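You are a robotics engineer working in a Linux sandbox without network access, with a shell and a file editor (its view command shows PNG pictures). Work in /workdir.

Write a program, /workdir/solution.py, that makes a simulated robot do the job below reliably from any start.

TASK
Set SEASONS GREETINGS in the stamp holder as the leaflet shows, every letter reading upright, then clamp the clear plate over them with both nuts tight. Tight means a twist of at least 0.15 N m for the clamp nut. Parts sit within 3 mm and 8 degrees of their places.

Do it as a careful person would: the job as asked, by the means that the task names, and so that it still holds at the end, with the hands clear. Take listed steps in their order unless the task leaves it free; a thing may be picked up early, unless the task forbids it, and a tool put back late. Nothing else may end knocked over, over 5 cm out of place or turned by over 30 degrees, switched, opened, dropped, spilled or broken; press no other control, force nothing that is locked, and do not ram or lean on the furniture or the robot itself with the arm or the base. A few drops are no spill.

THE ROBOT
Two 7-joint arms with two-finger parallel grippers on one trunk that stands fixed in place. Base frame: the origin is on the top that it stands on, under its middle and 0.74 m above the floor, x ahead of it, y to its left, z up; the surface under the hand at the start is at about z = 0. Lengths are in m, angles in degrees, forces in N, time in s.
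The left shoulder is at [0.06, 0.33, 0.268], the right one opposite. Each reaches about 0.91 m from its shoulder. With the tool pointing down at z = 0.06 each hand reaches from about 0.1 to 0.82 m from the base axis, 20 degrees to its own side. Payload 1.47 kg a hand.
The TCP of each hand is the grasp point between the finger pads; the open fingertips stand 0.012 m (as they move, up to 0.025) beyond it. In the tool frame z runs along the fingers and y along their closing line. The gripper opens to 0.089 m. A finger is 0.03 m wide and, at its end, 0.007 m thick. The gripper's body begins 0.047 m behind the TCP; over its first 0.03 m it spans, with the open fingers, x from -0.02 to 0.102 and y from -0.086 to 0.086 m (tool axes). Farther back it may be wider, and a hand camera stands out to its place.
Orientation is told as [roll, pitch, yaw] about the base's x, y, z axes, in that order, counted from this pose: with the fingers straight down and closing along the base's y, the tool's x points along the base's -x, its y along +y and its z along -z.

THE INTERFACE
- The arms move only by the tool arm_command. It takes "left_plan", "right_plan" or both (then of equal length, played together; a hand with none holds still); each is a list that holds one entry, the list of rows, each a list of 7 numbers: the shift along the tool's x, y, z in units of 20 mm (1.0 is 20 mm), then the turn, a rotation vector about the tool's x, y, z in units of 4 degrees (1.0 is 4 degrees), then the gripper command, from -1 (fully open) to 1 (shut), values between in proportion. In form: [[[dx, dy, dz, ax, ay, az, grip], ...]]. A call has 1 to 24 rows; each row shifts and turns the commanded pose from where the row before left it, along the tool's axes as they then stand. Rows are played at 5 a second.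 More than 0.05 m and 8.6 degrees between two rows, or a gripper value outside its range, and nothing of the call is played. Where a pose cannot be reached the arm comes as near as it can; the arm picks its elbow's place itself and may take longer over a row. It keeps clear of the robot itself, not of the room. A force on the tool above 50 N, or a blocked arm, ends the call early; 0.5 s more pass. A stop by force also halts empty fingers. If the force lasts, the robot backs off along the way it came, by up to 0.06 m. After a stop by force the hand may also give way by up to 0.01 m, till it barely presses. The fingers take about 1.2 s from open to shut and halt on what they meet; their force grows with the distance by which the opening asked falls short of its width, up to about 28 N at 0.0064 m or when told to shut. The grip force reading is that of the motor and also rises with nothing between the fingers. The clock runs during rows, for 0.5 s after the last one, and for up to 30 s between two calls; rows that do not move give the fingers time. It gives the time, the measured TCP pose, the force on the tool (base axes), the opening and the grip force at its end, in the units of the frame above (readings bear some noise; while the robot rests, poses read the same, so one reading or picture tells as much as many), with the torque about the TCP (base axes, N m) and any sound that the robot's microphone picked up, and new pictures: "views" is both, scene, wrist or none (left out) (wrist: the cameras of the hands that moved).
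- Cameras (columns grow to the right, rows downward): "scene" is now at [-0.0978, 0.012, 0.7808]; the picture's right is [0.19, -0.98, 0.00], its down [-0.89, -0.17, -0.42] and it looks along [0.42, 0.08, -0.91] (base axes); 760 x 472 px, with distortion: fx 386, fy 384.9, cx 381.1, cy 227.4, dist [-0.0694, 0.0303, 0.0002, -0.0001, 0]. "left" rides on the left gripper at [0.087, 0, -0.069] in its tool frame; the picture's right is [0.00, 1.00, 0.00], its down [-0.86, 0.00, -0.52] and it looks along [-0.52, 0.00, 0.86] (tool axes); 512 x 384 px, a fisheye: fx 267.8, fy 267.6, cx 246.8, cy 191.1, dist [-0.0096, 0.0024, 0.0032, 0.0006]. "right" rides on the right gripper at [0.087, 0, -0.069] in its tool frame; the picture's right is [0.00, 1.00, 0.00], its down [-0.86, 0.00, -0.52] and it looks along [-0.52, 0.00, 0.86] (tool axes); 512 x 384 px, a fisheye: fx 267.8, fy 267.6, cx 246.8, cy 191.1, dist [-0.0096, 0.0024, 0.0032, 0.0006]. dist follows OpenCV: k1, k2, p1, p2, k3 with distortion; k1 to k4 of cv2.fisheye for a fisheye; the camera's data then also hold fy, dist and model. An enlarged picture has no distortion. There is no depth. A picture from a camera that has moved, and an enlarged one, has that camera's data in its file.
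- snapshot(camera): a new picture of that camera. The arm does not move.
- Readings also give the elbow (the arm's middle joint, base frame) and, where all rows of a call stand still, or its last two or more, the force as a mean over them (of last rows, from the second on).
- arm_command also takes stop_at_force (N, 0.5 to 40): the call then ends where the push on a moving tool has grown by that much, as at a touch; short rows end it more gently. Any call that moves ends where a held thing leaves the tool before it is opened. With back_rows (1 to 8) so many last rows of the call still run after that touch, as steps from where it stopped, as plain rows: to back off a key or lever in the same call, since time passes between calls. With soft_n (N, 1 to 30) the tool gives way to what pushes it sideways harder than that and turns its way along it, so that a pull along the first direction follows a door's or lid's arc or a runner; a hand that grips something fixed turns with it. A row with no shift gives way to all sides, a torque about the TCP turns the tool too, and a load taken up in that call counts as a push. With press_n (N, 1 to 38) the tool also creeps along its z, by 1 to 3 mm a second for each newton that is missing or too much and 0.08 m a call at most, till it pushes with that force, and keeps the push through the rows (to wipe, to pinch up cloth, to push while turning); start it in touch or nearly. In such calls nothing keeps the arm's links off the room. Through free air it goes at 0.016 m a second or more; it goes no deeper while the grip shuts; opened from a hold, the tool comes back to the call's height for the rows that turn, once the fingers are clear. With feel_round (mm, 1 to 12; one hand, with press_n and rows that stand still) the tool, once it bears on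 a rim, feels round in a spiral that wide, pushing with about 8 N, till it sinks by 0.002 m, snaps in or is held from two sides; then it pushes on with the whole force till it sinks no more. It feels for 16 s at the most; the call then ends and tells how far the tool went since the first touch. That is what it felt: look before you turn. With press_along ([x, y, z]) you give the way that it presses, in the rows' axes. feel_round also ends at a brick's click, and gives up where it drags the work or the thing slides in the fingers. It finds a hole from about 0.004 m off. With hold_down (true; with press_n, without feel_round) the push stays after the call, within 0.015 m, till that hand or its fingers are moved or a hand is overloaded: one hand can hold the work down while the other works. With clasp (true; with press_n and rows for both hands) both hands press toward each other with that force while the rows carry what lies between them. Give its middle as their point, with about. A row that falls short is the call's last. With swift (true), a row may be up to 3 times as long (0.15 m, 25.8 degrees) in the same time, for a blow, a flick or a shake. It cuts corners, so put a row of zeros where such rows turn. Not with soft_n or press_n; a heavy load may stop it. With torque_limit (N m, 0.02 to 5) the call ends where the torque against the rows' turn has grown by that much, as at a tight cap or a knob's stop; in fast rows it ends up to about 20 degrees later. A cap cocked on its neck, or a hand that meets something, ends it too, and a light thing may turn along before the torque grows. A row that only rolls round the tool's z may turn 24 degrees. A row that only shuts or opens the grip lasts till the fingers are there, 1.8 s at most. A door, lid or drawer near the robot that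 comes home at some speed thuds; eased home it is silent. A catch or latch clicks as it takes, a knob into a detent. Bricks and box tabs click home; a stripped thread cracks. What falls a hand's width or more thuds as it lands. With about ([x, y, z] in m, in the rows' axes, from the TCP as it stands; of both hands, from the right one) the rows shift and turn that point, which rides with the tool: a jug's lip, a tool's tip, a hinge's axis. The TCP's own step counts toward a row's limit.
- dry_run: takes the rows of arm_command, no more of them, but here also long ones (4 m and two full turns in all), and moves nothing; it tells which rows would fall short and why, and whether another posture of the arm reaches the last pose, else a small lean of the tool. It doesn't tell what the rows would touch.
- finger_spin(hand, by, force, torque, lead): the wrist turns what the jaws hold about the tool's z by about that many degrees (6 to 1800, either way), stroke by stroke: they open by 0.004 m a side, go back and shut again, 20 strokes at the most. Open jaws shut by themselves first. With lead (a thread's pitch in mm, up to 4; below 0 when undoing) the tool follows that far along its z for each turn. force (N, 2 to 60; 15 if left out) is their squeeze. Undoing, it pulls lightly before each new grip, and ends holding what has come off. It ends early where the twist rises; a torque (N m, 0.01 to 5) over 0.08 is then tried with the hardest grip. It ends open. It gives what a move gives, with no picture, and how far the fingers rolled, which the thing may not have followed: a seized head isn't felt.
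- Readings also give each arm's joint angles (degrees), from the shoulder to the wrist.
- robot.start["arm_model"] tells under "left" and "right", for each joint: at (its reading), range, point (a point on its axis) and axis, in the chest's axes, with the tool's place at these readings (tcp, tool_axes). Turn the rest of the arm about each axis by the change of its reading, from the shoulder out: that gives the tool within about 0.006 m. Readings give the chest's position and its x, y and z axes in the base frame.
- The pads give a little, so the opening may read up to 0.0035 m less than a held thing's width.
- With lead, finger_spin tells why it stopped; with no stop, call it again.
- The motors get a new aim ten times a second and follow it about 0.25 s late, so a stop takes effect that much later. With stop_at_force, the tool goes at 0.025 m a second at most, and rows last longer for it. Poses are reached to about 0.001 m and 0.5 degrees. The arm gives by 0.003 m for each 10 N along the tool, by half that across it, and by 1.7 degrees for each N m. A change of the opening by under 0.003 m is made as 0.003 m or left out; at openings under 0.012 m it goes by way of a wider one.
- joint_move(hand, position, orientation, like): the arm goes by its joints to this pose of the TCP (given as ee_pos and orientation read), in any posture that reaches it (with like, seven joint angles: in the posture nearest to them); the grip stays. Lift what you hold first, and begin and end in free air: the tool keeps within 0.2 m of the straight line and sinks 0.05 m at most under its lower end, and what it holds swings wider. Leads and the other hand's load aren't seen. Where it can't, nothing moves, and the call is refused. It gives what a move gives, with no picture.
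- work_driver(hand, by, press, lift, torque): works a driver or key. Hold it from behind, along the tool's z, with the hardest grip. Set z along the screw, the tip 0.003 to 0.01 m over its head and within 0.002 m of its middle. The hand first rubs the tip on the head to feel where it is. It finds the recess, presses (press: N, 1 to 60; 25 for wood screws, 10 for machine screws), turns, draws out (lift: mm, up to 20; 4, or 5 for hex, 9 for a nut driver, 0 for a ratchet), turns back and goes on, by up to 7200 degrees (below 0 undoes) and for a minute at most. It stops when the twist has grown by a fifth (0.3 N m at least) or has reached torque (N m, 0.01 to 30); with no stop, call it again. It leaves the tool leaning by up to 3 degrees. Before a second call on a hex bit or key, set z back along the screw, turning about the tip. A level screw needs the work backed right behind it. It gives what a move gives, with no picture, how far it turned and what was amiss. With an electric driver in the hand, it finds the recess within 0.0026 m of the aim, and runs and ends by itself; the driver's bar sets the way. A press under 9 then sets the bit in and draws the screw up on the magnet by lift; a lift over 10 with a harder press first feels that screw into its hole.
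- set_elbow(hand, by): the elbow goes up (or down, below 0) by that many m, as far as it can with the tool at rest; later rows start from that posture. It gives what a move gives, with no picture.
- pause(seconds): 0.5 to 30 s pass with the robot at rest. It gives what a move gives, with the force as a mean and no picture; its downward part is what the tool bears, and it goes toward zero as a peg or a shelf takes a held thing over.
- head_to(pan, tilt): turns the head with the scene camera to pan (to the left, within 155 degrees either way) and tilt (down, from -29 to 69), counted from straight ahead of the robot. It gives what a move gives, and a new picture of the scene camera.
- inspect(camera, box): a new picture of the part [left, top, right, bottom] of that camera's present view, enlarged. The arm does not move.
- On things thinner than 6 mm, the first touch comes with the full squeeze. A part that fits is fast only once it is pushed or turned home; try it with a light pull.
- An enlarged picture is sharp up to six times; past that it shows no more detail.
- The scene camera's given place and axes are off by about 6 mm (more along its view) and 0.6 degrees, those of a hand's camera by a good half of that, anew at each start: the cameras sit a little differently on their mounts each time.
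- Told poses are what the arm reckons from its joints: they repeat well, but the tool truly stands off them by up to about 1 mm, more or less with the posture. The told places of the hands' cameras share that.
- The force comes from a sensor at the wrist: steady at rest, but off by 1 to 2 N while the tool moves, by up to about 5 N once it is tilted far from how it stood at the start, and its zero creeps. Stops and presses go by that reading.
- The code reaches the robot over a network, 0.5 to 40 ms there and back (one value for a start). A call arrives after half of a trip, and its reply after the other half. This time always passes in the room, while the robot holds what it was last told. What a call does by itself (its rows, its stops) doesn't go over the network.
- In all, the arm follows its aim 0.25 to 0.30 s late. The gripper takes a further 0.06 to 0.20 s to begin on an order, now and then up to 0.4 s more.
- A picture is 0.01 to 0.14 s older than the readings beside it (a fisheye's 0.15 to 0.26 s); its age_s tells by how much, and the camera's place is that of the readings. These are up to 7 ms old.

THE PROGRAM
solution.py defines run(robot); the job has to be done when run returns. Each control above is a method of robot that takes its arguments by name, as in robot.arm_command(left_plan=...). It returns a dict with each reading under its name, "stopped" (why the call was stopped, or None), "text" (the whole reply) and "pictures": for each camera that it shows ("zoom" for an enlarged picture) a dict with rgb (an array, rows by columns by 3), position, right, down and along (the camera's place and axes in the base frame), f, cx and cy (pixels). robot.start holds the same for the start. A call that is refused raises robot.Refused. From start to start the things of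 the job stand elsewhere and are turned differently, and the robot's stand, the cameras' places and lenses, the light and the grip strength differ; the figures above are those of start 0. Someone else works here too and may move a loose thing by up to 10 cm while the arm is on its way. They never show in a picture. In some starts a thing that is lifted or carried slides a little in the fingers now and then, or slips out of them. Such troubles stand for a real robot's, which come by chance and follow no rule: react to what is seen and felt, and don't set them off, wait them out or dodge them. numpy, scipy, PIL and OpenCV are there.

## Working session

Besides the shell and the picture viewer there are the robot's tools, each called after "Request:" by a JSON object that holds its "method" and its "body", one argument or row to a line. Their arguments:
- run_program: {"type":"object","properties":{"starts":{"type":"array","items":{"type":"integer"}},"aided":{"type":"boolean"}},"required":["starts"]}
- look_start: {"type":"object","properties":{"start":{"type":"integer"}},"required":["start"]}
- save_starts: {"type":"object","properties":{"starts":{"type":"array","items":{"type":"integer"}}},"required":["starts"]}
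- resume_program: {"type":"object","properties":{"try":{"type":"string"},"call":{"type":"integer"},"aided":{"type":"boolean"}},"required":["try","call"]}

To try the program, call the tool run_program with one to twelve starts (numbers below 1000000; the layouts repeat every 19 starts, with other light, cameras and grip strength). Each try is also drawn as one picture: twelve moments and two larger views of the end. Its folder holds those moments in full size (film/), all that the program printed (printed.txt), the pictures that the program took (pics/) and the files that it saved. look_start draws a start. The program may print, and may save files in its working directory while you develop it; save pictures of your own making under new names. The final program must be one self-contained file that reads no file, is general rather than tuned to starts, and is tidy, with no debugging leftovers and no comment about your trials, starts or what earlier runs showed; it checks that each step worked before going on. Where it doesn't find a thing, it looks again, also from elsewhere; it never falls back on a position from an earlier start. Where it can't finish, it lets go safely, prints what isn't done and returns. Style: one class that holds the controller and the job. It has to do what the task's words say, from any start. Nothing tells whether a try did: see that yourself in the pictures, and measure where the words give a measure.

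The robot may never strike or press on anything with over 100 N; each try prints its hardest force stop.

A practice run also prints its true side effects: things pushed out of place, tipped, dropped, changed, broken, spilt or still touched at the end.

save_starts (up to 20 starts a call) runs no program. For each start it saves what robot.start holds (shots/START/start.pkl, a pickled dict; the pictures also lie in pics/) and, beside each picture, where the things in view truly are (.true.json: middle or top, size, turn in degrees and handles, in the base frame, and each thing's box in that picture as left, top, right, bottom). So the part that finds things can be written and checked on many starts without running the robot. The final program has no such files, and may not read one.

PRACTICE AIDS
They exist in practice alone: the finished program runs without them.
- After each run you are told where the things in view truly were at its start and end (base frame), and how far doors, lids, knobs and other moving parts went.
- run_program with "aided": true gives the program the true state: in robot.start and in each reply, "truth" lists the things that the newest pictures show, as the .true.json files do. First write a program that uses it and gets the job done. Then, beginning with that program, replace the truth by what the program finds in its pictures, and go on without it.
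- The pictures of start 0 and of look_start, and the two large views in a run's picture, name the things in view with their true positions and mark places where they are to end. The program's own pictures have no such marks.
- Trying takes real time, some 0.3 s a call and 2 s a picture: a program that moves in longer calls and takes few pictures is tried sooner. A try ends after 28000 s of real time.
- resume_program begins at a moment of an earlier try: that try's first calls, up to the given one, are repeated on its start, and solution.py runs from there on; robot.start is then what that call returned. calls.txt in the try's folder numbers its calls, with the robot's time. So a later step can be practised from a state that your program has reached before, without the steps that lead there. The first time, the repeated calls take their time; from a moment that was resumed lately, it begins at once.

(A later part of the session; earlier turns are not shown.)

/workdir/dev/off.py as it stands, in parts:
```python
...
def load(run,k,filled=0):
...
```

```bash
cd /workdir && cat src/i_handle.py src/j_job.py; cat dev/tail.py
```

```text
    # ---- handling parts

    @contextlib.contextmanager
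    def trying(self, hand, pose):
        """Note a tool pose as one that has failed, unless the enclosed steps succeed."""
        self.failed_grips.append((hand, pose))
        yield
        self.failed_grips.pop()

    def measure(self, hand, part):
        """Look at a part from close by and correct what is known of it."""
        view = self.look(hand, moved(part.pose, KINDS[part.kind].marks), 40, part)
        pose, support = find_again(view, part)
        if support < 0.5:
            self.doubted_points.append(middle_of(part))
            raise Mishap(f"a {part.kind} is not where it was seen")
        square = None if part.kind == "plate" else squared(pose, 7)
        part.pose = pose if square is None else square
        if part.kind == "peg":
            letter, pose, score = read_letter(view, part.pose @ frame((0, 0, 8)), LETTERS_SQUARE, 4)
            if tilt(part.pose) > 8:
                part.letter = None
            elif score > 0.8:
                part.letter, part.pose = letter, pose
        if square is not None:
            part.pose = rested(view, part, 6 if tilt(square) > 8 else 2.5)
            part.pose, _ = fit_shape(view, shape_of(part), part.pose, REACHES[2:], (1, 1, 0.4, 0.1, 0.1, 3))

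    def examine(self, part):
        """Measure a part from wherever a hand gets a good view of it."""
        middle, obstacles = part.pose[:3, 3], self.obstacles(part)
        tools = np.array([frame(middle, (0, 0, yaw)) @ frame(turn=(0, lean, 0)) @ TOOL_DOWN @ frame((0, 0, -90))
                          for yaw in range(0, 360, 30) for lean in (-20, 0, 20)])
        blind = [hidden(middle[None], eye, grown(obstacles, -1))[0] for eye in (tools @ HAND_CAMERA)[:, :3, 3]]
        merit = np.where(blind, -np.inf, grip_merit(tools, np.full(len(tools), 36), obstacles))
        merit = np.array([merit + self.arm_merit(hand, tools, tools, obstacles) for hand in HANDS])
        if not np.isfinite(merit.max()):
            self.doubted_points.append(middle)
            raise Mishap(f"no hand gets a view of a {part.kind}")
        side, index = np.unravel_index(np.argmax(merit), merit.shape)
        with self.trying(HANDS[side], tools[index]):
            self.set_fingers(HANDS[side], 36)
            self.reach(HANDS[side], tools[index])
            self.measure(HANDS[side], part)

    def open_for(self, plan):
        if abs(self.openings[plan.hand] - plan.width - PLAY) > 1:
            self.set_fingers(plan.hand, plan.width + PLAY)

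    def approach(self, plan):
        """Bring the open fingers round a part."""
        hand, target = plan.hand, plan.part.pose @ plan.grip
        self.open_for(plan)
        if not (self.glide(hand, target @ frame((0, 0, -22)))
                and self.glide(hand, target, step=4, stop_at_force=5)):
            raise Mishap(f"the fingers met something on their way to a {plan.part.kind}")

    def pick(self, plan):
        hand, part = plan.hand, plan.part
        with self.trying(hand, part.pose @ plan.grip):
            self.approach(plan)
            self.held = SimpleNamespace(hand=hand, part=part, grip=inverse(part.pose) @ self.tool(hand),
                                        width=plan.width, origin=self.tool(hand))
            self.set_fingers(hand, 0)
            self.check_hold()
        self.rise(hand, 70)
        self.check_hold()

    def holds(self):
        return self.held is not None and -4.5 < self.width(self.held.hand) - self.held.width < 2

    def check_hold(self):
        if not self.holds():
            raise Mishap(f"the {self.held.part.kind} is not between the fingers")

    def height_over(self, goal):
        """How high the held part is over a pose."""
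        return (self.tool(self.held.hand) @ inverse(self.held.grip) - goal)[2, 3]

    def holder_shape(self):
        """The holder's edges with those of the letters that are set."""
        heads = [square_edges(*place.pose[:2, 3], 7.6, 7.6, PEG_SEAT + 7.9, 4) for place in LETTER_PLACES
                 if self.occupant(place) is not None]
        studs = [side_edges((0, y, PLATE_SEAT + 1), 3, STUD_TOP - PLATE_SEAT - 2, 1) for y in STUDS]
        return np.vstack([HOLDER_SHAPE[0], *heads, *studs]), ()

    def sight_held(self, goal, in_holder):
        """Measure how the held part sits in the fingers; gives the goal as the same picture shows it."""
        hand, part = self.held.hand, self.held.part
        kind, tool = KINDS[part.kind], self.tool(hand)
        expected = tool @ inverse(self.held.grip)
        view = self.look(hand, np.vstack([moved(expected, kind.marks), moved(goal, kind.marks)]), 40, part)
        poses = [placed(frame(turn=turn * tool[:3, 1]) @ expected, expected[:3, 3]) for turn in range(-30, 31, 6)]
        shape = shape_of(part)
        prior = {"anchor": expected, "axes": tool}
        fit = fit_shape(view, shape, expected, (1.5, 1, 0.7, 0.5), (0.4, 0.5, 0.5, 0.6, 2, 0.6), **prior)
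        if fit[1] < 0.7 or distance(fit[0], expected) > 1.2:
            for sigmas in ((0.5, 0.5, 5, 0.6, 3, 0.6), (4, 0.5, 5, 0.6, 15, 0.6)):
                fit = clearly_better(fit, locate(view, shape, poses, 10, sigmas, part.kind, **prior), 0.04)
        if fit[1] < 0.55 and not in_holder:
            poses = [placed(frame(turn=turn * tool[:3, 2]) @ pose, pose[:3, 3])
                     for pose in poses for turn in range(-20, 21, 10)]
            fit = clearly_better(fit, locate(view, shape, poses, 10, (4, 2, 5, 8, 15, 12), part.kind, **prior), 0.1)
        pose, support = fit
        if support < 0.35:
            raise Mishap(f"the {part.kind} can't be made out in the fingers")
        self.held.grip = inverse(pose) @ tool
        if not in_holder:
            return goal
        view.blockers = np.vstack([view.blockers, grown(pose @ opaque_solids(part.kind), 0.5)])
        jig, support = fit_shape(view, self.holder_shape(), self.jig, REACHES, (2, 2, 0.6, 0.05, 0.05, 0.3))
        if support < 0.1:
            raise Mishap("the holder can't be made out")
        return jig @ inverse(self.jig) @ goal

    def line_up(self, plan):
        """Bring the held part close over its goal; gives the goal as the hand sees it."""
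        hand, part = plan.hand, plan.part
        entry = KINDS[part.kind].entry if plan.place else 0
        aside = frame(self.jig[:3, :3] @ KINDS[part.kind].lookout)
        for _ in range(3):
            self.reach(hand, aside @ raised(plan.goal, entry + 20) @ self.held.grip, 30)
            self.check_hold()
            before = self.held.grip
            goal = self.sight_held(plan.goal, plan.place is not None)
            if distance(before, self.held.grip) < 2.5 and angle(before, self.held.grip) < 4:
                break
        if part.kind == "plate":
            self.glide(hand, raised(goal, entry + 20) @ self.held.grip)
        self.glide(hand, raised(goal, entry + 4) @ self.held.grip)
        return goal

    def put(self, plan):
        hand, part = plan.hand, plan.part
        with self.trying(hand, plan.goal @ plan.grip):
            goal = self.line_up(plan)
            if plan.place:
                self.insert(goal)
            else:
                self.glide(hand, raised(goal, -1.5) @ self.held.grip, step=2, stop_at_force=4)
            if plan.place and part.kind == "nut":
                self.run_down(goal)
        self.let_go(hand, plan.width)
        part.pose, self.stalled = goal, False
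        if tilt(goal) > 60:
            self.lying_spots.append(goal)
        self.measure(hand, part)

    def insert(self, goal):
        """Lower the held part into its place, and feel for the way in if a rim stops it."""
        hand, kind = self.held.hand, KINDS[self.held.part.kind]
        self.glide(hand, raised(goal, -1.5) @ self.held.grip, step=2, stop_at_force=kind.push)
        if self.height_over(goal) > kind.caught:
            self.play(hand, [STILL] * 3, press_n=10, feel_round=3)
            self.aims[hand] = self.tool(hand)
        self.check_hold()
        if self.height_over(goal) > kind.caught:
            raise Mishap(f"the {self.held.part.kind} does not go in")

    def run_down(self, goal):
        """Screw the held nut down its stud till it nearly bears on the plate."""
        hand, left = self.held.hand, (self.height_over(goal) - 0.8) * 360 / PITCH
        self.held = None
        for by in (left / 2, left / 2):
            if self.spin(hand, by) < by - 20:
                break

    def let_go(self, hand, width):
        self.held = None
        self.set_fingers(hand, width + PLAY)
        self.glide(hand, self.tool(hand) @ frame((0, 0, -STANDOFF)))

    def stand_over(self, plan):
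        """Bring the open hand to where it sees the part that it is to take."""
        self.open_for(plan)
        self.reach(plan.hand, plan.part.pose @ plan.grip @ frame((0, 0, -STANDOFF)))

    # ---- the steps of the job

    def fill(self, place):
        """Bring a fitting part into a place, by as many moves as it takes."""
        measured = []
        for _ in range(24):
            part = self.occupant(place)
            if part is not None:
                part.fixed = True
                return
            plan = self.plan_for(place)
            if plan is None:
                unseen = [part for part in self.fitting(place) if not any(part is other for other in measured)]
                if not unseen:
                    break
                self.examine(unseen[0])
                measured.append(unseen[0])
                continue
            looks = sum(part is plan.part for part in measured)
            tool, lookout = self.tool(plan.hand), plan.part.pose @ plan.grip @ frame((0, 0, -STANDOFF))
            if not (looks and distance(tool, lookout) < 20 and angle(tool, lookout) < 20):
                with contextlib.suppress(NoWay), self.trying(plan.hand, plan.part.pose @ plan.grip):
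                    self.stand_over(plan)
                    if looks < 3:
                        self.measure(plan.hand, plan.part)
                    measured.append(plan.part)
                continue
            measured.clear()
            self.pick(plan)
            self.put(plan)
        self.failed_grips.clear()
        raise Mishap(f"no {place.letter or place.kind} could be brought to its place")

    def check_letters(self):
        """Read all letters in the holder once more, from close by where the head camera leaves a doubt."""
        self.park_both()
        view = self.look("scene", moved(self.jig, (0, 0, PEG_SEAT)), 130)
        for place in LETTER_PLACES:
            part = self.occupant(place)
            letter, pose, score = read_letter(view, raised(part.pose, 8), LETTERS_SQUARE, 8)
            if letter == part.letter and score > 0.75 and (letter in "INOS" or angle(pose, part.pose) < 45):
                continue
            part.fixed = False
            self.examine(part)
            if self.occupant(place) is None:
                raise Mishap(f"the {place.letter} is no longer in its place")
            part.fixed = True

    def tighten(self, place):
        """Try a nut with the test twist, then turn it on; tells whether it was tight already."""
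        nut = self.occupant(place)
        plan = self.plan(nut, [nut.pose], KINDS["nut"].fine_grips)
        if plan is None:
            self.failed_grips.clear()
            raise Mishap("a nut can't be reached")
        with self.trying(plan.hand, nut.pose @ plan.grip):
            self.stand_over(plan)
            nut.fixed = False
            self.measure(plan.hand, nut)
            if self.occupant(place) is None:
                raise Mishap("a nut is not on its stud")
            nut.fixed = True
            self.approach(plan)
        self.set_fingers(plan.hand, 0)
        self.play(plan.hand, [(0, 0, 0, 0, 0, 3)] * 8, torque_limit=TEST_TWIST)
        was_tight = "torque" in (self.reading["stopped"] or "") and nut.pose[2, 3] < NUT_SEAT + 2.5
        self.spin(plan.hand, 180 + np.clip(nut.pose[2, 3] - NUT_SEAT - 1, 0, 4) * 360 / PITCH, torque=FULL_TWIST)
        self.let_go(plan.hand, plan.width)
        return was_tight

    def clamp(self):
        """Tighten the nuts by turns, so that the plate stays level, till both are found tight."""
        before = False
        for place in NUT_PLACES * 7:
            was_tight = self.tighten(place)
            if before and was_tight:
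                self.clamped = True
                return
            before = was_tight
        raise Mishap("the nuts do not get tight")

    def work(self):
        """Do whatever is left of the job."""
        if not self.prepared:
            self.prepare()
        self.survey()
        if self.occupant(PLATE_PLACE) is None:
            for place in LETTER_PLACES:
                self.fill(place)
            self.check_letters()
        for place in (PLATE_PLACE, *NUT_PLACES):
            self.fill(place)
        if not self.clamped:
            self.clamp()
        self.park_both()

    def put_back(self):
        """Lower the held part to where it was taken from or, with no way there, straight down."""
        hand, origin = self.held.hand, self.held.origin
        try:
            if distance(self.tool(hand), origin) > 10:
                self.rise(hand, 40)
                self.reach(hand, raised(origin, 25), 30)
        except Mishap:
            origin = raised(self.tool(hand), -self.tool(hand)[2, 3])
        self.glide(hand, origin, step=2, stop_at_force=4)

    def recover(self):
        """Put back what is held and draw the fingers out of the work."""
        with contextlib.suppress(Mishap):
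            if self.holds():
                self.put_back()
        with contextlib.suppress(Mishap):
            if self.held is not None:
                self.let_go(self.held.hand, self.held.width)
            for hand in HANDS:
                if self.tool(hand)[2, 3] < 110:
                    self.glide(hand, self.tool(hand) @ frame((0, 0, -STANDOFF)))

    def undone(self):
        steps = [f"set the {place.letter or place.kind}" for place in PLACES
                 if not self.prepared or self.occupant(place) is None]
        return steps if self.clamped else steps + ["tighten the nuts"]

    def run(self):
        for _ in range(ATTEMPTS):
            try:
                self.work()
                print("The letters are set and the plate is clamped.")
                return
            except (Mishap, ValueError, cv2.error) as mishap:
                print("Trouble:", mishap)
                self.recover()
        print("Not done:", ", ".join(self.undone()) or "draw the hands back")


def run(robot):
    StampJob(robot).run()
# ---- development only
import time as _time, pickle as _pickle, json as _json, os as _os
np.set_printoptions(precision=2, suppress=True, linewidth=200)
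_LOG = open('log.txt', 'w'); _N = [0]; _T0 = _time.time(); _JOB = [None]; _VIEWS = {}
def log(*a):
    j = _JOB[0]
    print('%6.1f' % (j.reading['clock'] if j else 0), '%5.0f' % (_time.time() - _T0), 'c%d' % _N[0], *a, file=_LOG, flush=True)
def ps(p): return '%s %s' % (np.round(p[:3, 3], 2), np.round(rotation_vector(p), 1))
def _wrap(name, after=None, before=None):
    f = getattr(StampJob, name, None)
    if f is None: return
    def g(self, *a, **k):
        _JOB[0] = self
        if before: before(self, *a, **k)
        try: r = f(self, *a, **k)
        except Mishap as e:
            if not getattr(e, 'told', 0): log('MISHAP in', name, e); e.told = 1
            raise
        if after: after(self, r, *a, **k)
        return r
    setattr(StampJob, name, g)
def _call(self, r, control, **k):
    _N[0] += 1
    if r.get('stopped'): log('  stopped', control, r['stopped'][:60] if 'as much as was asked' in r['stopped'] else r['stopped'], [self.reading[h + '_ft_force'] for h in HANDS])
    if 'press_n' in k or control not in ('arm_command', 'inspect', 'joint_move', 'head_to', 'pause') or any(w in r['text'] for w in ('thud', 'crack', 'click', 'heard')): log('  text', ' | '.join(l for l in r['text'].split('\n') if not l.startswith(('left_', 'right_', 'chest', 'head pan', 'clock')))[:500])
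    if getattr(self, 'leaflet', None) is not None and control != 'inspect':
        for h in HANDS:
            room = arm_room(self.arms[h], self.joints(h)[None], gripper_solids(20), self.jig @ ROOM_SOLIDS, 30).min()
            if room < 0: log('  NEAR WALL', h, round(room), self.joints(h))
    if r.get('truth'): self._truth = r['truth']
_wrap('call', _call)
def _look(self, v, camera, *a, **k):
    v.id = _N[0]
    _pickle.dump(SimpleNamespace(**{**vars(v), 'image': cv2.imencode('.jpg', v.image.astype(np.uint8), [1, 97])[1], 'camera': camera, 'tool': self.tool(camera) if camera in HANDS else None, 'jig': self.jig}), open('v%04d.pkl' % _N[0], 'wb'))
_wrap('look', _look)
def _glide(self, r, hand, target, **k):
    log('  glide', hand, 'err', np.round((self.tool(hand) - target)[:3, 3], 1), np.round(rotation_vector(self.tool(hand) @ inverse(target)), 1), 'z %.1f' % self.tool(hand)[2, 3], 'F', self.reading[hand + '_ft_force'], 'w %.1f' % self.width(hand), '' if r else 'STOP')
_wrap('glide', _glide)
_wrap('travel', lambda self, r, hand, t: log('  travel', hand, np.round(t[:3, 3]), np.round(self.joints(hand))))
def _near(self, pose):
    tr = getattr(self, '_truth', None) or []
    if isinstance(tr, dict): tr = tr.get('things', [])
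    c = moved(pose, (0, 0, -9.5))
    t = min(tr, key=lambda t: np.linalg.norm(np.array(t['centre']) * 1e3 - c), default=None)
    return '' if t is None else 'truth %s d%s yaw %s tilt %s' % (t['name'][-1], np.round(c - np.array(t['centre']) * 1e3, 1), t.get('yaw'), t.get('tilt'))
_wrap('measure', lambda self, r, hand, part: log('measure', part.kind, part.letter, ps(part.pose), 'tilt %.0f' % tilt(part.pose), _near(self, part.pose) if part.kind == 'peg' else ''))
_wrap('sight_held', lambda self, r, goal, *a: log('held', 'shift', ps(inverse(self.held.grip) @ self._g0), 'goal', np.round((r - goal)[:3, 3], 2), _near(self, self.tool(self.held.hand) @ inverse(self.held.grip))), lambda self, *a: setattr(self, '_g0', self.held.grip))
def _plan(self, p, place):
    log('plan', place.letter or place.kind, None if p is None else (p.hand, p.part.letter, np.round(p.part.pose[:3, 3]).tolist(), 'tilt %.0f/%.0f' % (180 - tilt(p.part.pose @ p.grip), 180 - tilt(p.goal @ p.grip)), np.round(inverse(p.grip)[:3, 3], 1).tolist(), 'FINAL' if p.place else ('aside', np.round(p.goal[:3, 3]).tolist(), round(float(tilt(p.goal))))))
_wrap('plan_for', _plan)
_wrap('calibrate_hand', lambda self, r, hand: log('calib', hand, ps(self.mounts[hand]), 'jig', ps(r)))
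_wrap('prepare', lambda self, r: log('prepared', ps(self.mounts['scene']), 'leaflet', ps(inverse(self.jig) @ self.leaflet @ inverse(LEAFLET_LEAN))))
_wrap('survey', lambda self, r: log('survey', ' '.join('%s(%.0f,%.0f,%.0f%s)' % (p.letter or p.kind, *p.pose[:3, 3], ' t%.0f' % tilt(p.pose) if tilt(p.pose) > 5 else '') for p in self.parts if not p.fixed)))
for _n in ('pick', 'put', 'fill', 'reach'): _wrap(_n)
_fit, _locate, _depth = fit_shape, locate, [0]
def _record(name, view, shape, r):
    if not _depth[0] and getattr(view, 'id', None) and view.image.shape[1] < 700:
        log('   ', name, 'v%d' % view.id, 'sup %.2f' % r[1], ps(r[0]))
        pts = seen_edges(shape, r[0], view.pose[:3, 3])[0]; pts = moved(r[0], pts)
        _pickle.dump((view.id, project(view, pts[shows(view, pts)]).astype(np.float32), r[1]), open('fits.pkl', 'ab'))
def fit_shape(view, shape, *a, **k):
    r = _fit(view, shape, *a, **k); _record('fit', view, shape, r); return r
def locate(view, shape, *a, **k):
    _depth[0] += 1
    try: r = _locate(view, shape, *a, **k)
    finally: _depth[0] -= 1
    _record('locate', view, shape, r); return r
_init = StampJob.__init__
def _init2(self, robot):
    if 'arm_model' not in robot.start or len(robot.start.get('pictures') or {}) < 3:
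        st = _pickle.load(open('/workdir/shots/0/start.pkl', 'rb'))
        class R:
            start = {**st, **{k: v for k, v in robot.pause(seconds=0.5).items() if k != 'pictures'}}
            def __getattr__(s, n): return getattr(robot, n)
        return _init(self, R())
    _init(self, robot)
StampJob.__init__ = _init2

def resumed(robot, run):
    import glob, re
    job = StampJob(robot); _JOB[0] = job
    D = glob.glob('/workdir/runs/%s*' % run)[0]
    if _os.path.exists(D + '/prepared.pkl'):
        job.mounts, job.jig, job.leaflet, job.lenses = _pickle.load(open(D + '/prepared.pkl', 'rb'))
    else:
        for f in sorted(glob.glob(D + '/v*.pkl'))[12:]:
            v = _pickle.load(open(f, 'rb')); job.jig = v.jig
            if v.tool is not None: job.mounts[v.camera] = inverse(v.tool @ HAND_CAMERA) @ v.pose
        a = [np.array(t.split(), float) for t in re.findall(r'\[(.*?)\]', [l for l in open(D + '/log.txt') if ' prepared ' in l][0])]
        job.mounts['scene'] = frame(a[0], a[1]); job.leaflet = job.jig @ frame(a[2], a[3]) @ LEAFLET_LEAN
        job.lenses = {**job.lenses, **job.call('head_to', pan=0, tilt=62)['pictures']}
    _pickle.dump((job.mounts, job.jig, job.leaflet, job.lenses), open('prepared.pkl', 'wb')); job.prepared = True
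    return job
def assume(job, count):
    for place in PLACES[:count]:
        job.parts.append(new_part(place.kind, job.jig @ place.pose, place.letter)); job.parts[-1].fixed = True
_wrap('prepare', lambda self, r: _pickle.dump((self.mounts, self.jig, self.leaflet, self.lenses), open('prepared.pkl', 'wb')))
_wrap('spin', lambda self, r, hand, by, **k: log('spin', hand, round(by), k, 'rolled', r, 'tool', ps(self.tool(hand)), 'T', self.reading[hand + '_torque'], 'F', self.reading[hand + '_ft_force']))
_wrap('recover', None, lambda self: log('RECOVER holds', self.holds()))
for _n in ('check_letters', 'tighten', 'work', 'insert'): _wrap(_n)
_wrap('work', lambda self, r: log('DONE'))
_rl = read_letter
def read_letter(view, face, pictures, span):
    r = _rl(view, face, pictures, span)
    if (span == 8 or pictures is LETTERS_SQUARE) and r[2] < 0.9 and tilt(face) < 8: log('    read', r[0], '%.2f' % r[2], np.round((r[1] - face)[:2, 3], 1), round(float(angle(r[1], face))))
    return r
ATTEMPTS = 10
log('begin', _time.strftime('%H:%M:%S'))
```

View /workdir/runs/039_start117/film.png

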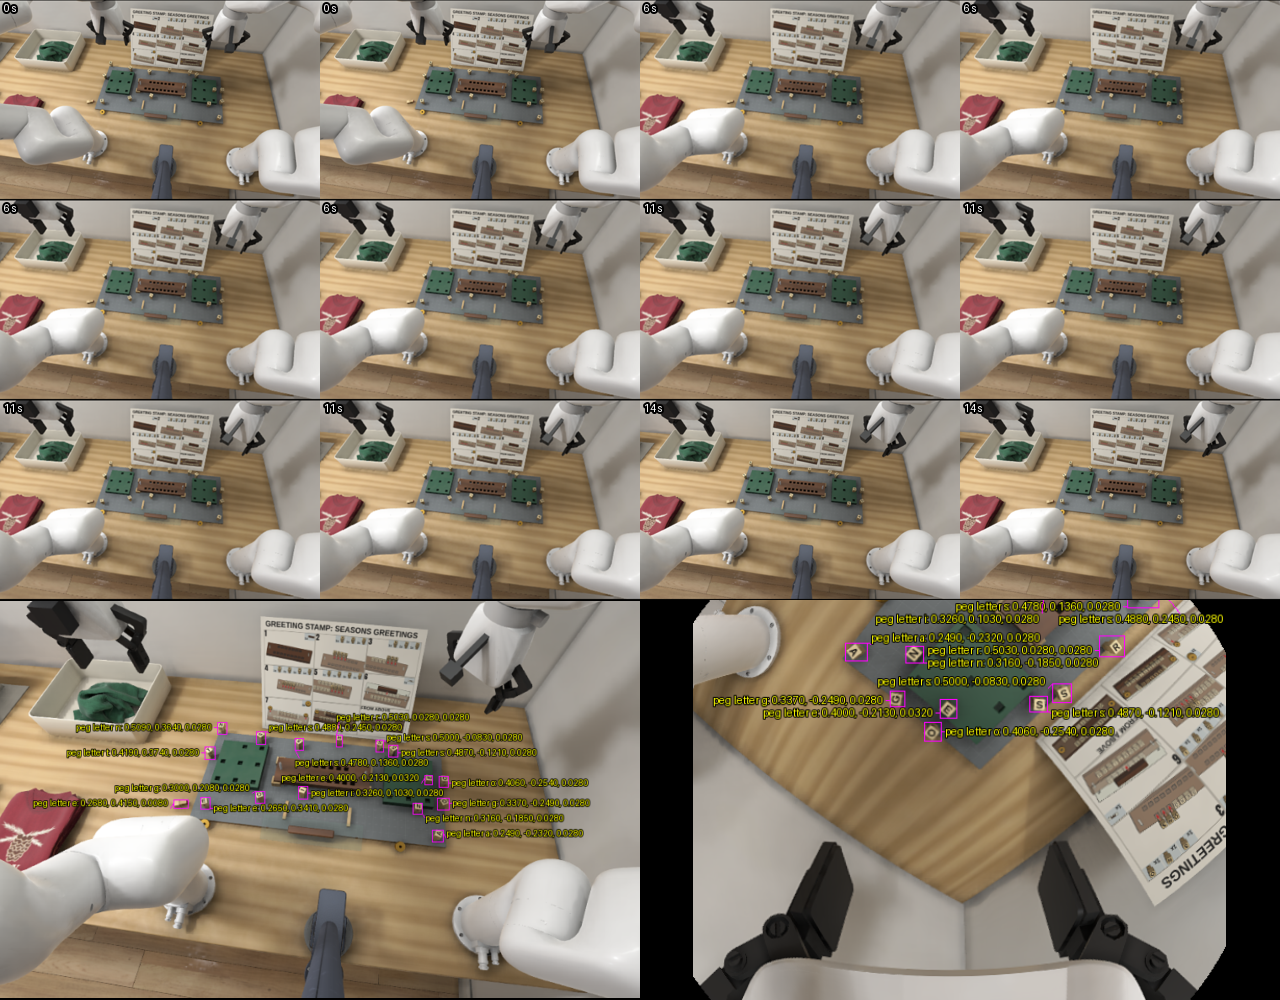

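Request:
{"method": "save_starts", "body": {
  "starts": [117,109]
}}

```text
shots/117: start.pkl, pics/000_scene.true.json, pics/000_right.true.json, pics/000_left.true.json
shots/109: start.pkl, pics/000_scene.true.json, pics/000_right.true.json, pics/000_left.true.json
```

```bash
cd /workdir && python3 dev/lg.py 039 16 | grep -v " read " | cut -c1-260 | head -150; grep "NEAR WALL\|was blocked\|hardest press" runs/039*/log.txt | grep -v 117 | head
```

```text
== 039_start100 DONE 1144.9 1980 c534 texts 1 tight 3 slides 3.4@130.4 3.2@131.5 3.8@157.7
   130.4 aside A r [502, -244, 7] 36/45 -> [382, -197, 35] t90
   157.7 aside A r [381, -194, 35] 45/45 -> [266, 105, 37] t0
   523.0 aside plate l [239, -61, 18] 0/0 -> [236, -135, 18] t0
   548.3 aside plate l [190, -24, 18] 0/0 -> [426, 45, 18] t0
== 039_start102 DONE 1012.6 1793 c469 texts 0 tight 2 slides 
   453.0 aside S l [484, -23, 24] 7/45 -> [377, 211, 54] t0
   532.2 aside nut r [82, 68, 8] 23/22 -> [205, 45, 18] t0
   715.4 aside nut l [170, -253, 11] 5/30 -> [235, -115, 18] t0
== 039_start103 DONE 1190.6 2020 c546 texts 0 tight 2 slides 
   369.1 aside I r [535, 136, 20] 30/0 -> [433, -149, 35] t90
   389.4 c262 MISHAP in call joint_move was refused: it found no way there; nothing moved
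   390.6 c263 MISHAP in call joint_move was refused: it found no way there; nothing moved
   394.6 c265 MISHAP in call joint_move was refused: it found no way there; nothing moved
   402.1 c268 MISHAP in call joint_move was refused: it found no way there; nothing moved
   406.1 c269 MISHAP in call joint_move was refused: it found no way there; nothing moved
   406.1 c269 MISHAP in travel the right hand has no free way
   459.9 c295 MISHAP in call joint_move was refused: it found no way there; nothing moved
   460.9 c296 MISHAP in call joint_move was refused: it found no way there; nothing moved
   462.0 c297 MISHAP in call joint_move was refused: it found no way there; nothing moved
   470.8 c300 MISHAP in call joint_move was refused: it found no way there; nothing moved
   474.7 c301 MISHAP in call joint_move was refused: it found no way there; nothing moved
   474.7 c301 MISHAP in travel the left hand has no free way
   522.4 c324 MISHAP in measure a peg is not where it was seen
   578.1 aside I l [374, 442, 8] 38/53 -> [286, -65, 37] t0
   603.9 aside I r [434, -150, 35] 45/45 -> [428, -141, 54] t0
== 039_start105 DONE 1306.9 2529 c585 texts 1 tight 2 slides 
   520.3 c351 MISHAP in pick the nut is not between the fingers
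   711.3 c394 MISHAP in fill no nut could be brought to its place
   715.3 c416 MISHAP in fill no nut could be brought to its place
   891.1 aside nut r [216, 364, 12] 5/0 -> [273, 141, 22] t90
   930.6 aside nut l [272, 142, 23] 60/0 -> [276, -15, 21] t30
== 039_start106 DONE 1066.5 1824 c486 texts 0 tight 2 slides 
   341.5 aside T l [306, 322, 37] 0/0 -> [377, 259, 54] t0
   479.5 aside plate r [163, -138, 14] 14/7 -> [230, 10, 22] t0
   536.7 aside nut r [136, 43, 8] 0/0 -> [205, 45, 18] t0
   679.8 c384 MISHAP in travel the left hand has no free way
   679.8 c384 MISHAP in travel the left hand has no free way
   720.8 aside nut r [170, 146, 12] 4/45 -> [425, -85, 18] t0
== 039_start108 DONE 940.2 1588 c436 texts 0 tight 2 slides 
   98.3 c70 MISHAP in travel the left hand was stopped on its way
== 039_start109 FAIL 918.8 1473 c531 texts 2 tight 0 slides 3.2@868.2
   231.7 c162 MISHAP in call joint_move was refused: it found no way there; nothing moved
   312.1 aside E l [457, 207, 8] 0/0 -> [335, 214, 35] t90
   337.0 aside E l [337, 215, 35] 45/45 -> [375, -65, 37] t0
   449.8 c310 MISHAP in travel the right hand was stopped on its way
   479.0 c326 MISHAP in fill no G could be brought to its place
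   525.2 c340 MISHAP in fill no G could be brought to its place
   562.6 c354 MISHAP in fill no G could be brought to its place
   604.5 c368 MISHAP in fill no G could be brought to its place
   642.3 c382 MISHAP in fill no G could be brought to its place
   679.4 c396 MISHAP in fill no G could be brought to its place
   716.8 c410 MISHAP in fill no G could be brought to its place
   764.7 aside G r [383, -65, 18] 30/60 -> [323, -233, 35] t90
   791.7 aside G r [322, -232, 35] 38/52 -> [375, -85, 37] t0
   881.5 c508 MISHAP in insert the plate does not go in
   918.8 c531 MISHAP in check_letters the S is no longer in its place
== 039_start110 DONE 1152.9 1988 c540 texts 3 tight 2 slides 3.9@557.8
   355.4 c233 MISHAP in travel the left hand was stopped on its way
   483.6 aside G r [532, 2, 23] 44/0 -> [485, -74, 18] t90
   504.4 aside G r [486, -75, 18] 30/60 -> [427, -141, 54] t0
   532.5 aside G l [271, 437, 8] 38/52 -> [432, 269, 35] t90
   557.8 aside G l [433, 271, 35] 45/45 -> [295, -65, 37] t0
   658.0 c423 MISHAP in pick the nut is not between the fingers
== 039_start112 DONE 1057.3 1770 c494 texts 1 tight 2 slides 
   101.1 aside E l [281, 356, 37] 8/7 -> [373, 309, 54] t0
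   313.8 c214 MISHAP in call joint_move was refused: it found no way there; nothing moved
   467.9 aside S l [593, 240, 8] 23/22 -> [295, -56, 18] t90
   497.1 aside S r [296, -56, 18] 38/52 -> [475, -55, 37] t0
   742.0 aside nut r [219, 302, 12] 3/22 -> [372, -141, 35] t0
== 039_start113 DONE 1182.8 1978 c554 texts 0 tight 2 slides 
   367.4 aside I r [534, -136, 22] 1/45 -> [427, -141, 54] t0
   444.3 aside G l [536, -161, 8] 38/38 -> [428, 270, 35] t90
   466.7 c311 MISHAP in call joint_move was refused: it found no way there; nothing moved
   467.9 c312 MISHAP in call joint_move was refused: it found no way there; nothing moved
   472.4 c314 MISHAP in call joint_move was refused: it found no way there; nothing moved
   480.7 c317 MISHAP in call joint_move was refused: it found no way there; nothing moved
   485.0 c318 MISHAP in call joint_move was refused: it found no way there; nothing moved
   485.0 c318 MISHAP in travel the left hand has no free way
   532.8 aside G l [429, 271, 35] 45/45 -> [428, 261, 54] t0
   654.0 aside nut l [138, 183, 8] 22/23 -> [255, -65, 18] t0
   808.0 c447 MISHAP in measure a nut is not where it was seen
== 039_start116 DONE 1113.0 1917 c513 texts 1 tight 2 slides 2.5@346.8
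   452.6 aside G l [519, 95, 8] 38/38 -> [301, 3, 18] t90
   480.2 aside G r [302, 5, 18] 38/53 -> [427, -289, 54] t0
   509.7 aside G l [472, 268, 18] 53/37 -> [475, 74, 37] t0
   770.0 aside nut r [217, -201, 12] 15/60 -> [285, -165, 21] t30
== 039_start117 FAIL 14.3 14 c11 texts 0 tight 0 slides 
   4.9 c2 MISHAP in travel the right hand was stopped on its way
   6.0 c3 MISHAP in travel the right hand was stopped on its way
   7.0 c4 MISHAP in travel the right hand was stopped on its way
   8.1 c5 MISHAP in travel the right hand was stopped on its way
   9.1 c6 MISHAP in travel the right hand was stopped on its way
   10.1 c7 MISHAP in travel the right hand was stopped on its way
   11.2 c8 MISHAP in travel the right hand was stopped on its way
   12.2 c9 MISHAP in travel the right hand was stopped on its way
   13.2 c10 MISHAP in travel the right hand was stopped on its way
   14.3 c11 MISHAP in travel the right hand was stopped on its way
runs/039_start110/log.txt: 329.1   522 c216   NEAR WALL right -3 [ 24.5 -43.5  -1.5 170.1  -1.3  53.4 -58.7]
```

```bash
cd /workdir && cat dev/off.py; python3 - <<'E'
import pickle,glob,numpy as np
np.set_printoptions(precision=3,suppress=True,linewidth=200)
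for d in sorted(glob.glob('shots/*/start.pkl'),key=lambda s:int(s.split('/')[1])):
    s=pickle.load(open(d,'rb')); n=int(d.split('/')[1])
    print(n,n%19,np.array(s['right_joint angles']),np.array(s['right_elbow']),np.array(s['right_ee_pos']),np.array(s['left_joint angles']),np.array(s['left_elbow']))
E
```

```text
# offline planning: load(run, survey number) -> job ; chain(job, part) prints the moves that stand a part up
exec(open('/workdir/solution.py').read().split('# ---- development only')[0])
import pickle,time,glob,re,os,sys
np.set_printoptions(precision=1,suppress=True,linewidth=200)
def view(run,i):
    v=pickle.load(open('/workdir/runs/%s/v%04d.pkl'%(run,i),'rb')); v.image=cv2.imdecode(v.image,1).astype(np.float32); return v
def load(run,k,filled=0):
    class R: start=pickle.load(open('/workdir/shots/0/start.pkl','rb'))
    job=StampJob(R); job.mounts,job.jig,job.leaflet,job.lenses=pickle.load(open('/workdir/runs/%s/prepared.pkl'%run,'rb'))
    for h in HANDS: job.reading[h+'_joint angles']=solve(job.arms[h],PARKED[h][None])[0][0]
    cache='/tmp/parts_%s_%d_%d.pkl'%(run,k,filled)
    if os.path.exists(cache): job.parts=pickle.load(open(cache,'rb')); return job
    for p in PLACES[:filled]: job.parts.append(new_part(p.kind,job.jig@p.pose,p.letter)); job.parts[-1].fixed=True
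    c=int([l for l in open('/workdir/runs/%s/log.txt'%run) if ' survey ' in l][k].split()[2][1:]); vs=[]
    while os.path.exists('/workdir/runs/%s/v%04d.pkl'%(run,c)) and len(vs)<21: vs.insert(0,view(run,c)); c-=1
    vs=vs[-(21 if len(vs)>=21 else 15 if len(vs)>=15 else 9):]
    job.park_both=lambda:None; job.batches_of_views=lambda:[b for b in (vs[:9],vs[9:15],vs[15:]) if b]; job.survey()
    pickle.dump(job.parts,open(cache,'wb')); return job
def nearest(job,x,y): return min(job.parts,key=lambda p:np.hypot(p.pose[0,3]-x,p.pose[1,3]-y))
def chain(job,part):
    out=[]; pose=part.pose
    for k in range(4):
        t=time.time(); p=job.plan_aside(part)
        if p is None: out.append('NONE %.0fs'%(time.time()-t)); break
        out.append('%s w%.0f %.0f/%.0f %s t%.0f %.0fs'%(p.hand[0],p.width,180-tilt(part.pose@p.grip),180-tilt(p.goal@p.grip),p.goal[:2,3].round(),tilt(p.goal),time.time()-t)); part.pose=p.goal; job.lying_spots.append(p.goal)
        if tilt(p.goal)<31: break
    print(part.kind,part.letter,pose[:3,3],'t%.0f:'%tilt(pose),' -> '.join(out),flush=True); part.pose=pose
0 0 [  79.8  -33.2  -46.7  122.5  -23.8   82.4 -138.5] [ 0.075 -0.465  0.533] [ 0.414 -0.207  0.311] [  37.6  -20.5  -16.2  130.3   -6.    69.5 -155.4] [0.025 0.375 0.56 ]
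1 1 [  58.4  -24.5  -20.5  117.6   -8.4   85.7 -139.7] [ 0.035 -0.405  0.555] [ 0.365 -0.14   0.359] [  36.   -26.2  -16.2  125.9   -7.3   79.6 -157.2] [-0.     0.391  0.553]
2 2 [  79.   -33.8  -47.9  126.8  -24.9   78.5 -138.3] [ 0.073 -0.469  0.531] [ 0.412 -0.21   0.285] [  22.9   -4.3    1.8  116.1    0.1   68.1 -155.3] [0.087 0.317 0.564]
3 3 [  63.3  -23.4  -24.6  122.9   -9.7   78.7 -137.6] [ 0.047 -0.405  0.556] [ 0.371 -0.126  0.317] [  67.7  -41.4  -39.4  128.6  -24.9   86.1 -142.2] [0.029 0.494 0.515]
4 4 [  66.4  -53.8  -36.4  129.6  -28.9   97.1 -141. ] [ 0.004 -0.536  0.475] [ 0.344 -0.309  0.338] [  26.6    2.5    8.5  109.4   -0.4   68.1 -144.7] [0.114 0.294 0.559]
5 5 [  83.4  -17.4  -51.4  120.8  -14.3   70.9 -141.9] [ 0.094 -0.391  0.557] [ 0.44  -0.144  0.269] [  37.8  -33.3  -19.4  122.8  -10.5   89.1 -158.4] [-0.024  0.417  0.54 ]
6 6 [  52.3  -27.9  -30.5  133.6  -14.4   71.5 -150.6] [ 0.022 -0.423  0.548] [ 0.401 -0.231  0.264] [  61.1  -23.3  -22.3  117.6   -8.7   84.2 -138.6] [0.043 0.402 0.556]
7 7 [  82.3  -25.   -50.9  124.6  -20.1   72.8 -139.7] [ 0.088 -0.429  0.548] [ 0.429 -0.173  0.269] [  39.2  -17.2  -14.9  121.1   -4.5   75.6 -153.9] [0.039 0.365 0.563]
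8 8 [  53.1   -9.2  -24.1  120.5   -4.    68.  -149.3] [ 0.077 -0.342  0.565] [ 0.444 -0.132  0.261] [  70.1  -46.1  -41.5  131.5  -28.7   86.8 -139.6] [0.03  0.515 0.499]
9 9 [  83.4  -18.1  -50.2  117.   -14.4   75.4 -141.7] [ 0.093 -0.393  0.557] [ 0.439 -0.145  0.295] [  43.6  -27.2  -21.7  122.8   -9.7   82.8 -154.7] [0.008 0.407 0.551]
10 10 [   6.4   10.    24.5   97.7   -4.3   73.2 -148.2] [ 0.155 -0.297  0.548] [ 0.52  -0.077  0.277] [  74.5  -38.6  -46.2  131.9  -27.4   78.3 -138.6] [0.055 0.489 0.52 ]
11 11 [  54.6  -37.9  -30.1  123.6  -17.9   90.2 -150.1] [-0.002 -0.463  0.527] [ 0.372 -0.274  0.356] [  37.5  -15.3   -0.8  116.5   -0.2   78.8 -143.1] [0.039 0.347 0.564]
12 12 [  52.6  -23.4  -29.7  131.8  -12.2   69.2 -150.6] [ 0.035 -0.405  0.555] [ 0.412 -0.212  0.258] [  38.4  -19.4  -15.7  126.3   -5.4   72.4 -154.8] [0.03  0.372 0.561]
13 13 [  59.9  -21.   -32.7  122.4  -11.5   75.8 -148.2] [ 0.053 -0.4    0.557] [ 0.423 -0.187  0.301] [  49.4  -17.4  -11.7  119.5   -3.6   77.6 -141.1] [0.043 0.366 0.563]
14 14 [-90.6 -69.7  50.7 129.3  48.4 103.9 127.5] [ 0.103 -0.067  0.401] [ 0.391 -0.346  0.286] [  35.4  -10.     4.2  112.9    0.8   77.  -140.4] [0.058 0.326 0.566]
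15 15 [  52.8  -22.3  -29.3  130.7  -11.4   69.5 -150.4] [ 0.039 -0.4    0.556] [ 0.414 -0.206  0.26 ] [  39.3  -15.6  -14.6  121.6   -4.    73.6 -153.4] [0.045 0.359 0.564]
16 16 [  61.5  -25.9  -23.5  123.3  -10.2   80.8 -138.3] [ 0.038 -0.414  0.553] [ 0.365 -0.141  0.327] [  61.2  -31.7  -23.7  122.4  -12.2   87.1 -138.6] [0.024 0.439 0.543]
17 17 [  43.4  -13.5   -4.9  113.4   -1.1   80.  -141.2] [ 0.05  -0.345  0.565] [ 0.384 -0.079  0.336] [  81.9  -43.3  -46.6  124.5  -30.    88.5 -134.8] [0.073 0.508 0.506]
18 18 [  65.9  -23.6  -38.8  127.2  -15.3   72.2 -145.8] [ 0.058 -0.416  0.553] [ 0.42  -0.194  0.273] [  42.   -11.3  -15.2  123.1   -3.2   67.9 -151.7] [0.063 0.346 0.565]
109 14 [  70.8  -47.6  -42.1  132.6  -29.7   86.9 -138.9] [ 0.031 -0.521  0.494] [ 0.374 -0.272  0.297] [  40.   -12.3   -1.2  113.3   -0.3   79.  -141.2] [0.052 0.338 0.565]
117 3 [  82.5  -24.2  -49.3  119.1  -18.5   77.9 -140.2] [ 0.088 -0.423  0.549] [ 0.431 -0.168  0.302] [  44.   -28.9  -22.7  125.6  -10.9   81.5 -154.5] [0.003 0.414 0.548]
```

```bash
cd /workdir && sed -n '/^ 4[34][0-9]\./,/^ 52[0-9]\./p' runs/039_start109/log.txt | cut -c1-260 | head -120
```

```text
 430.5   610 c298   stopped arm_command stopped in row 14 (right hand): the force on the tool change [[-0.6, -0.3, 0.1], [-0.4, -0.2, 0.5]]
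 430.5   610 c298   glide right err [0.5 0.1 1.2] [-0.   0.   0.2] z 60.0 F [-0.4, -0.2, 0.5] w 16.0 STOP
 433.0   613 c300   glide right err [-0.1 -0.3  0.1] [ 0.1 -0.1  0. ] z 105.0 F [0.2, 0.3, -0.1] w 25.9 
 433.0   614 c301     locate v301 sup 0.90 [269.78 -79.6   40.35] [ 0.6 -0.7  0.1]
 433.0   614 c301     fit v301 sup 0.89 [269.7  -79.44  40.02] [ 0.  -0.   0.6]
 433.0   614 c301 measure peg N [269.7  -79.44  40.02] [ 0.  -0.   0.6] tilt 0 
 433.0   615 c301 plan G ('right', None, [453.0, 269.0, 8.0], 'tilt 50/37', [-12.0, -0.0, 22.5], ('aside', [327.0, -241.0, 54.0], 0))
 436.8   618 c302   travel right [410. 259.  61.] [ 67.  43.   0.  94. -80.  39. 119.]
 437.8   620 c303   glide right err [0.3 0.2 0.1] [-0.1 -0.1 -0.1] z 61.3 F [0.3, 0.0, 0.3] w 25.9 
 437.8   621 c304     locate v304 sup 0.87 [453.49 269.41   6.33] [ 75.7 -62.3 -58.1]
 437.8   621 c304     fit v304 sup 0.72 [452.84 269.4    8.06] [ 74.7 -60.  -60. ]
 437.8   621 c304 measure peg None [452.84 269.4    8.06] [ 74.7 -60.  -60. ] tilt 90 
 437.8   622 c304 plan G ('right', None, [453.0, 269.0, 8.0], 'tilt 53/37', [-12.0, 0.0, 24.0], ('aside', [327.0, -241.0, 54.0], 0))
 440.4   624 c305   glide right err [-0.3  0.1  0. ] [ 0.4 -0.   0.1] z 45.6 F [0.2, -0.4, 0.3] w 25.9 
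 442.3   626 c306   glide right err [0.1 0.4 0. ] [-0.3  0.1 -0.1] z 32.2 F [0.2, 0.2, 0.3] w 25.9 
 445.4   630 c308   glide right err [ 0.1 -0.4  0.2] [ 0.  0. -0.] z 102.2 F [0.3, -0.1, 0.0] w 16.0 
 449.8   636 c310   stopped joint_move stopped (right hand): the held thing left the tool; the commanded pose is now the measured one [[-0.3, -0.7, 0.2], [2.1, -8.7, -2.2]]
 449.8   636 c310   text heard: thud | stopped (right hand): the held thing left the tool; the commanded pose is now the measured one
 449.8   636 c310 MISHAP in travel the right hand was stopped on its way
 449.8   636 c310 RECOVER holds False
 453.2   639 c312   glide right err [-2.5 12.1  4.1] [-0.1 -0.5  1.5] z 178.8 F [-0.1, 0.1, -0.1] w 25.9 STOP
 454.9   640 c313   travel right [ 300. -350.  440.] [ -4. -40.  -0. 116.  -0. 104.  -5.]
 454.9   669 c322 survey S(219,116,37) nut(56,97,8) plate(180,-40,21) nut(90,-53,8) peg(382,-65,18 t179)
 454.9   671 c322 plan G ('right', None, [382.0, -65.0, 18.0], 'tilt 29/60', [1.0, 0.0, 41.3], ('aside', [323.0, -233.0, 35.0], 90))
 478.1   687 c324   travel right [354. -35.  94.] [ 56.   8.   2. 133. -37.  53. -50.]
 479.0   688 c325   glide right err [ 0.  -0.2 -0. ] [-0. -0. -0.] z 93.8 F [-0.3, -0.1, 0.5] w 20.8 
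 479.0   689 c326     locate v326 sup 0.94 [383.31 -65.33  18.6 ] [165.4  67.2   1.1]
 479.0   689 c326     fit v326 sup 0.81 [383.51 -65.6   18.03] [167.   67.2   0. ]
 479.0   689 c326 measure peg None [383.51 -65.6   18.03] [167.   67.2   0. ] tilt 180 
 479.0   702 c326 plan G None
 479.0   702 c326 MISHAP in fill no G could be brought to its place
 479.0   702 c326 RECOVER holds False
 490.3   710 c327   glide right err [-0.5 -0.3  0.7] [-0. -0.  0.] z 133.7 F [0.4, -0.4, 0.5] w 20.8 
 492.2   712 c328   travel right [ 300. -350.  440.] [ -5. -40.  -0. 116.   0. 104.  -5.]
 492.2   756 c337 survey S(219,116,37) nut(56,97,8) plate(180,-40,21) nut(90,-53,8) peg(382,-65,18 t179)
 492.2   759 c337 plan G ('right', None, [382.0, -65.0, 18.0], 'tilt 29/60', [1.0, -0.0, 41.3], ('aside', [323.0, -233.0, 35.0], 90))
 524.3   780 c338   travel right [354. -35.  94.] [ 56.   8.   2. 132. -36.  54. -51.]
```

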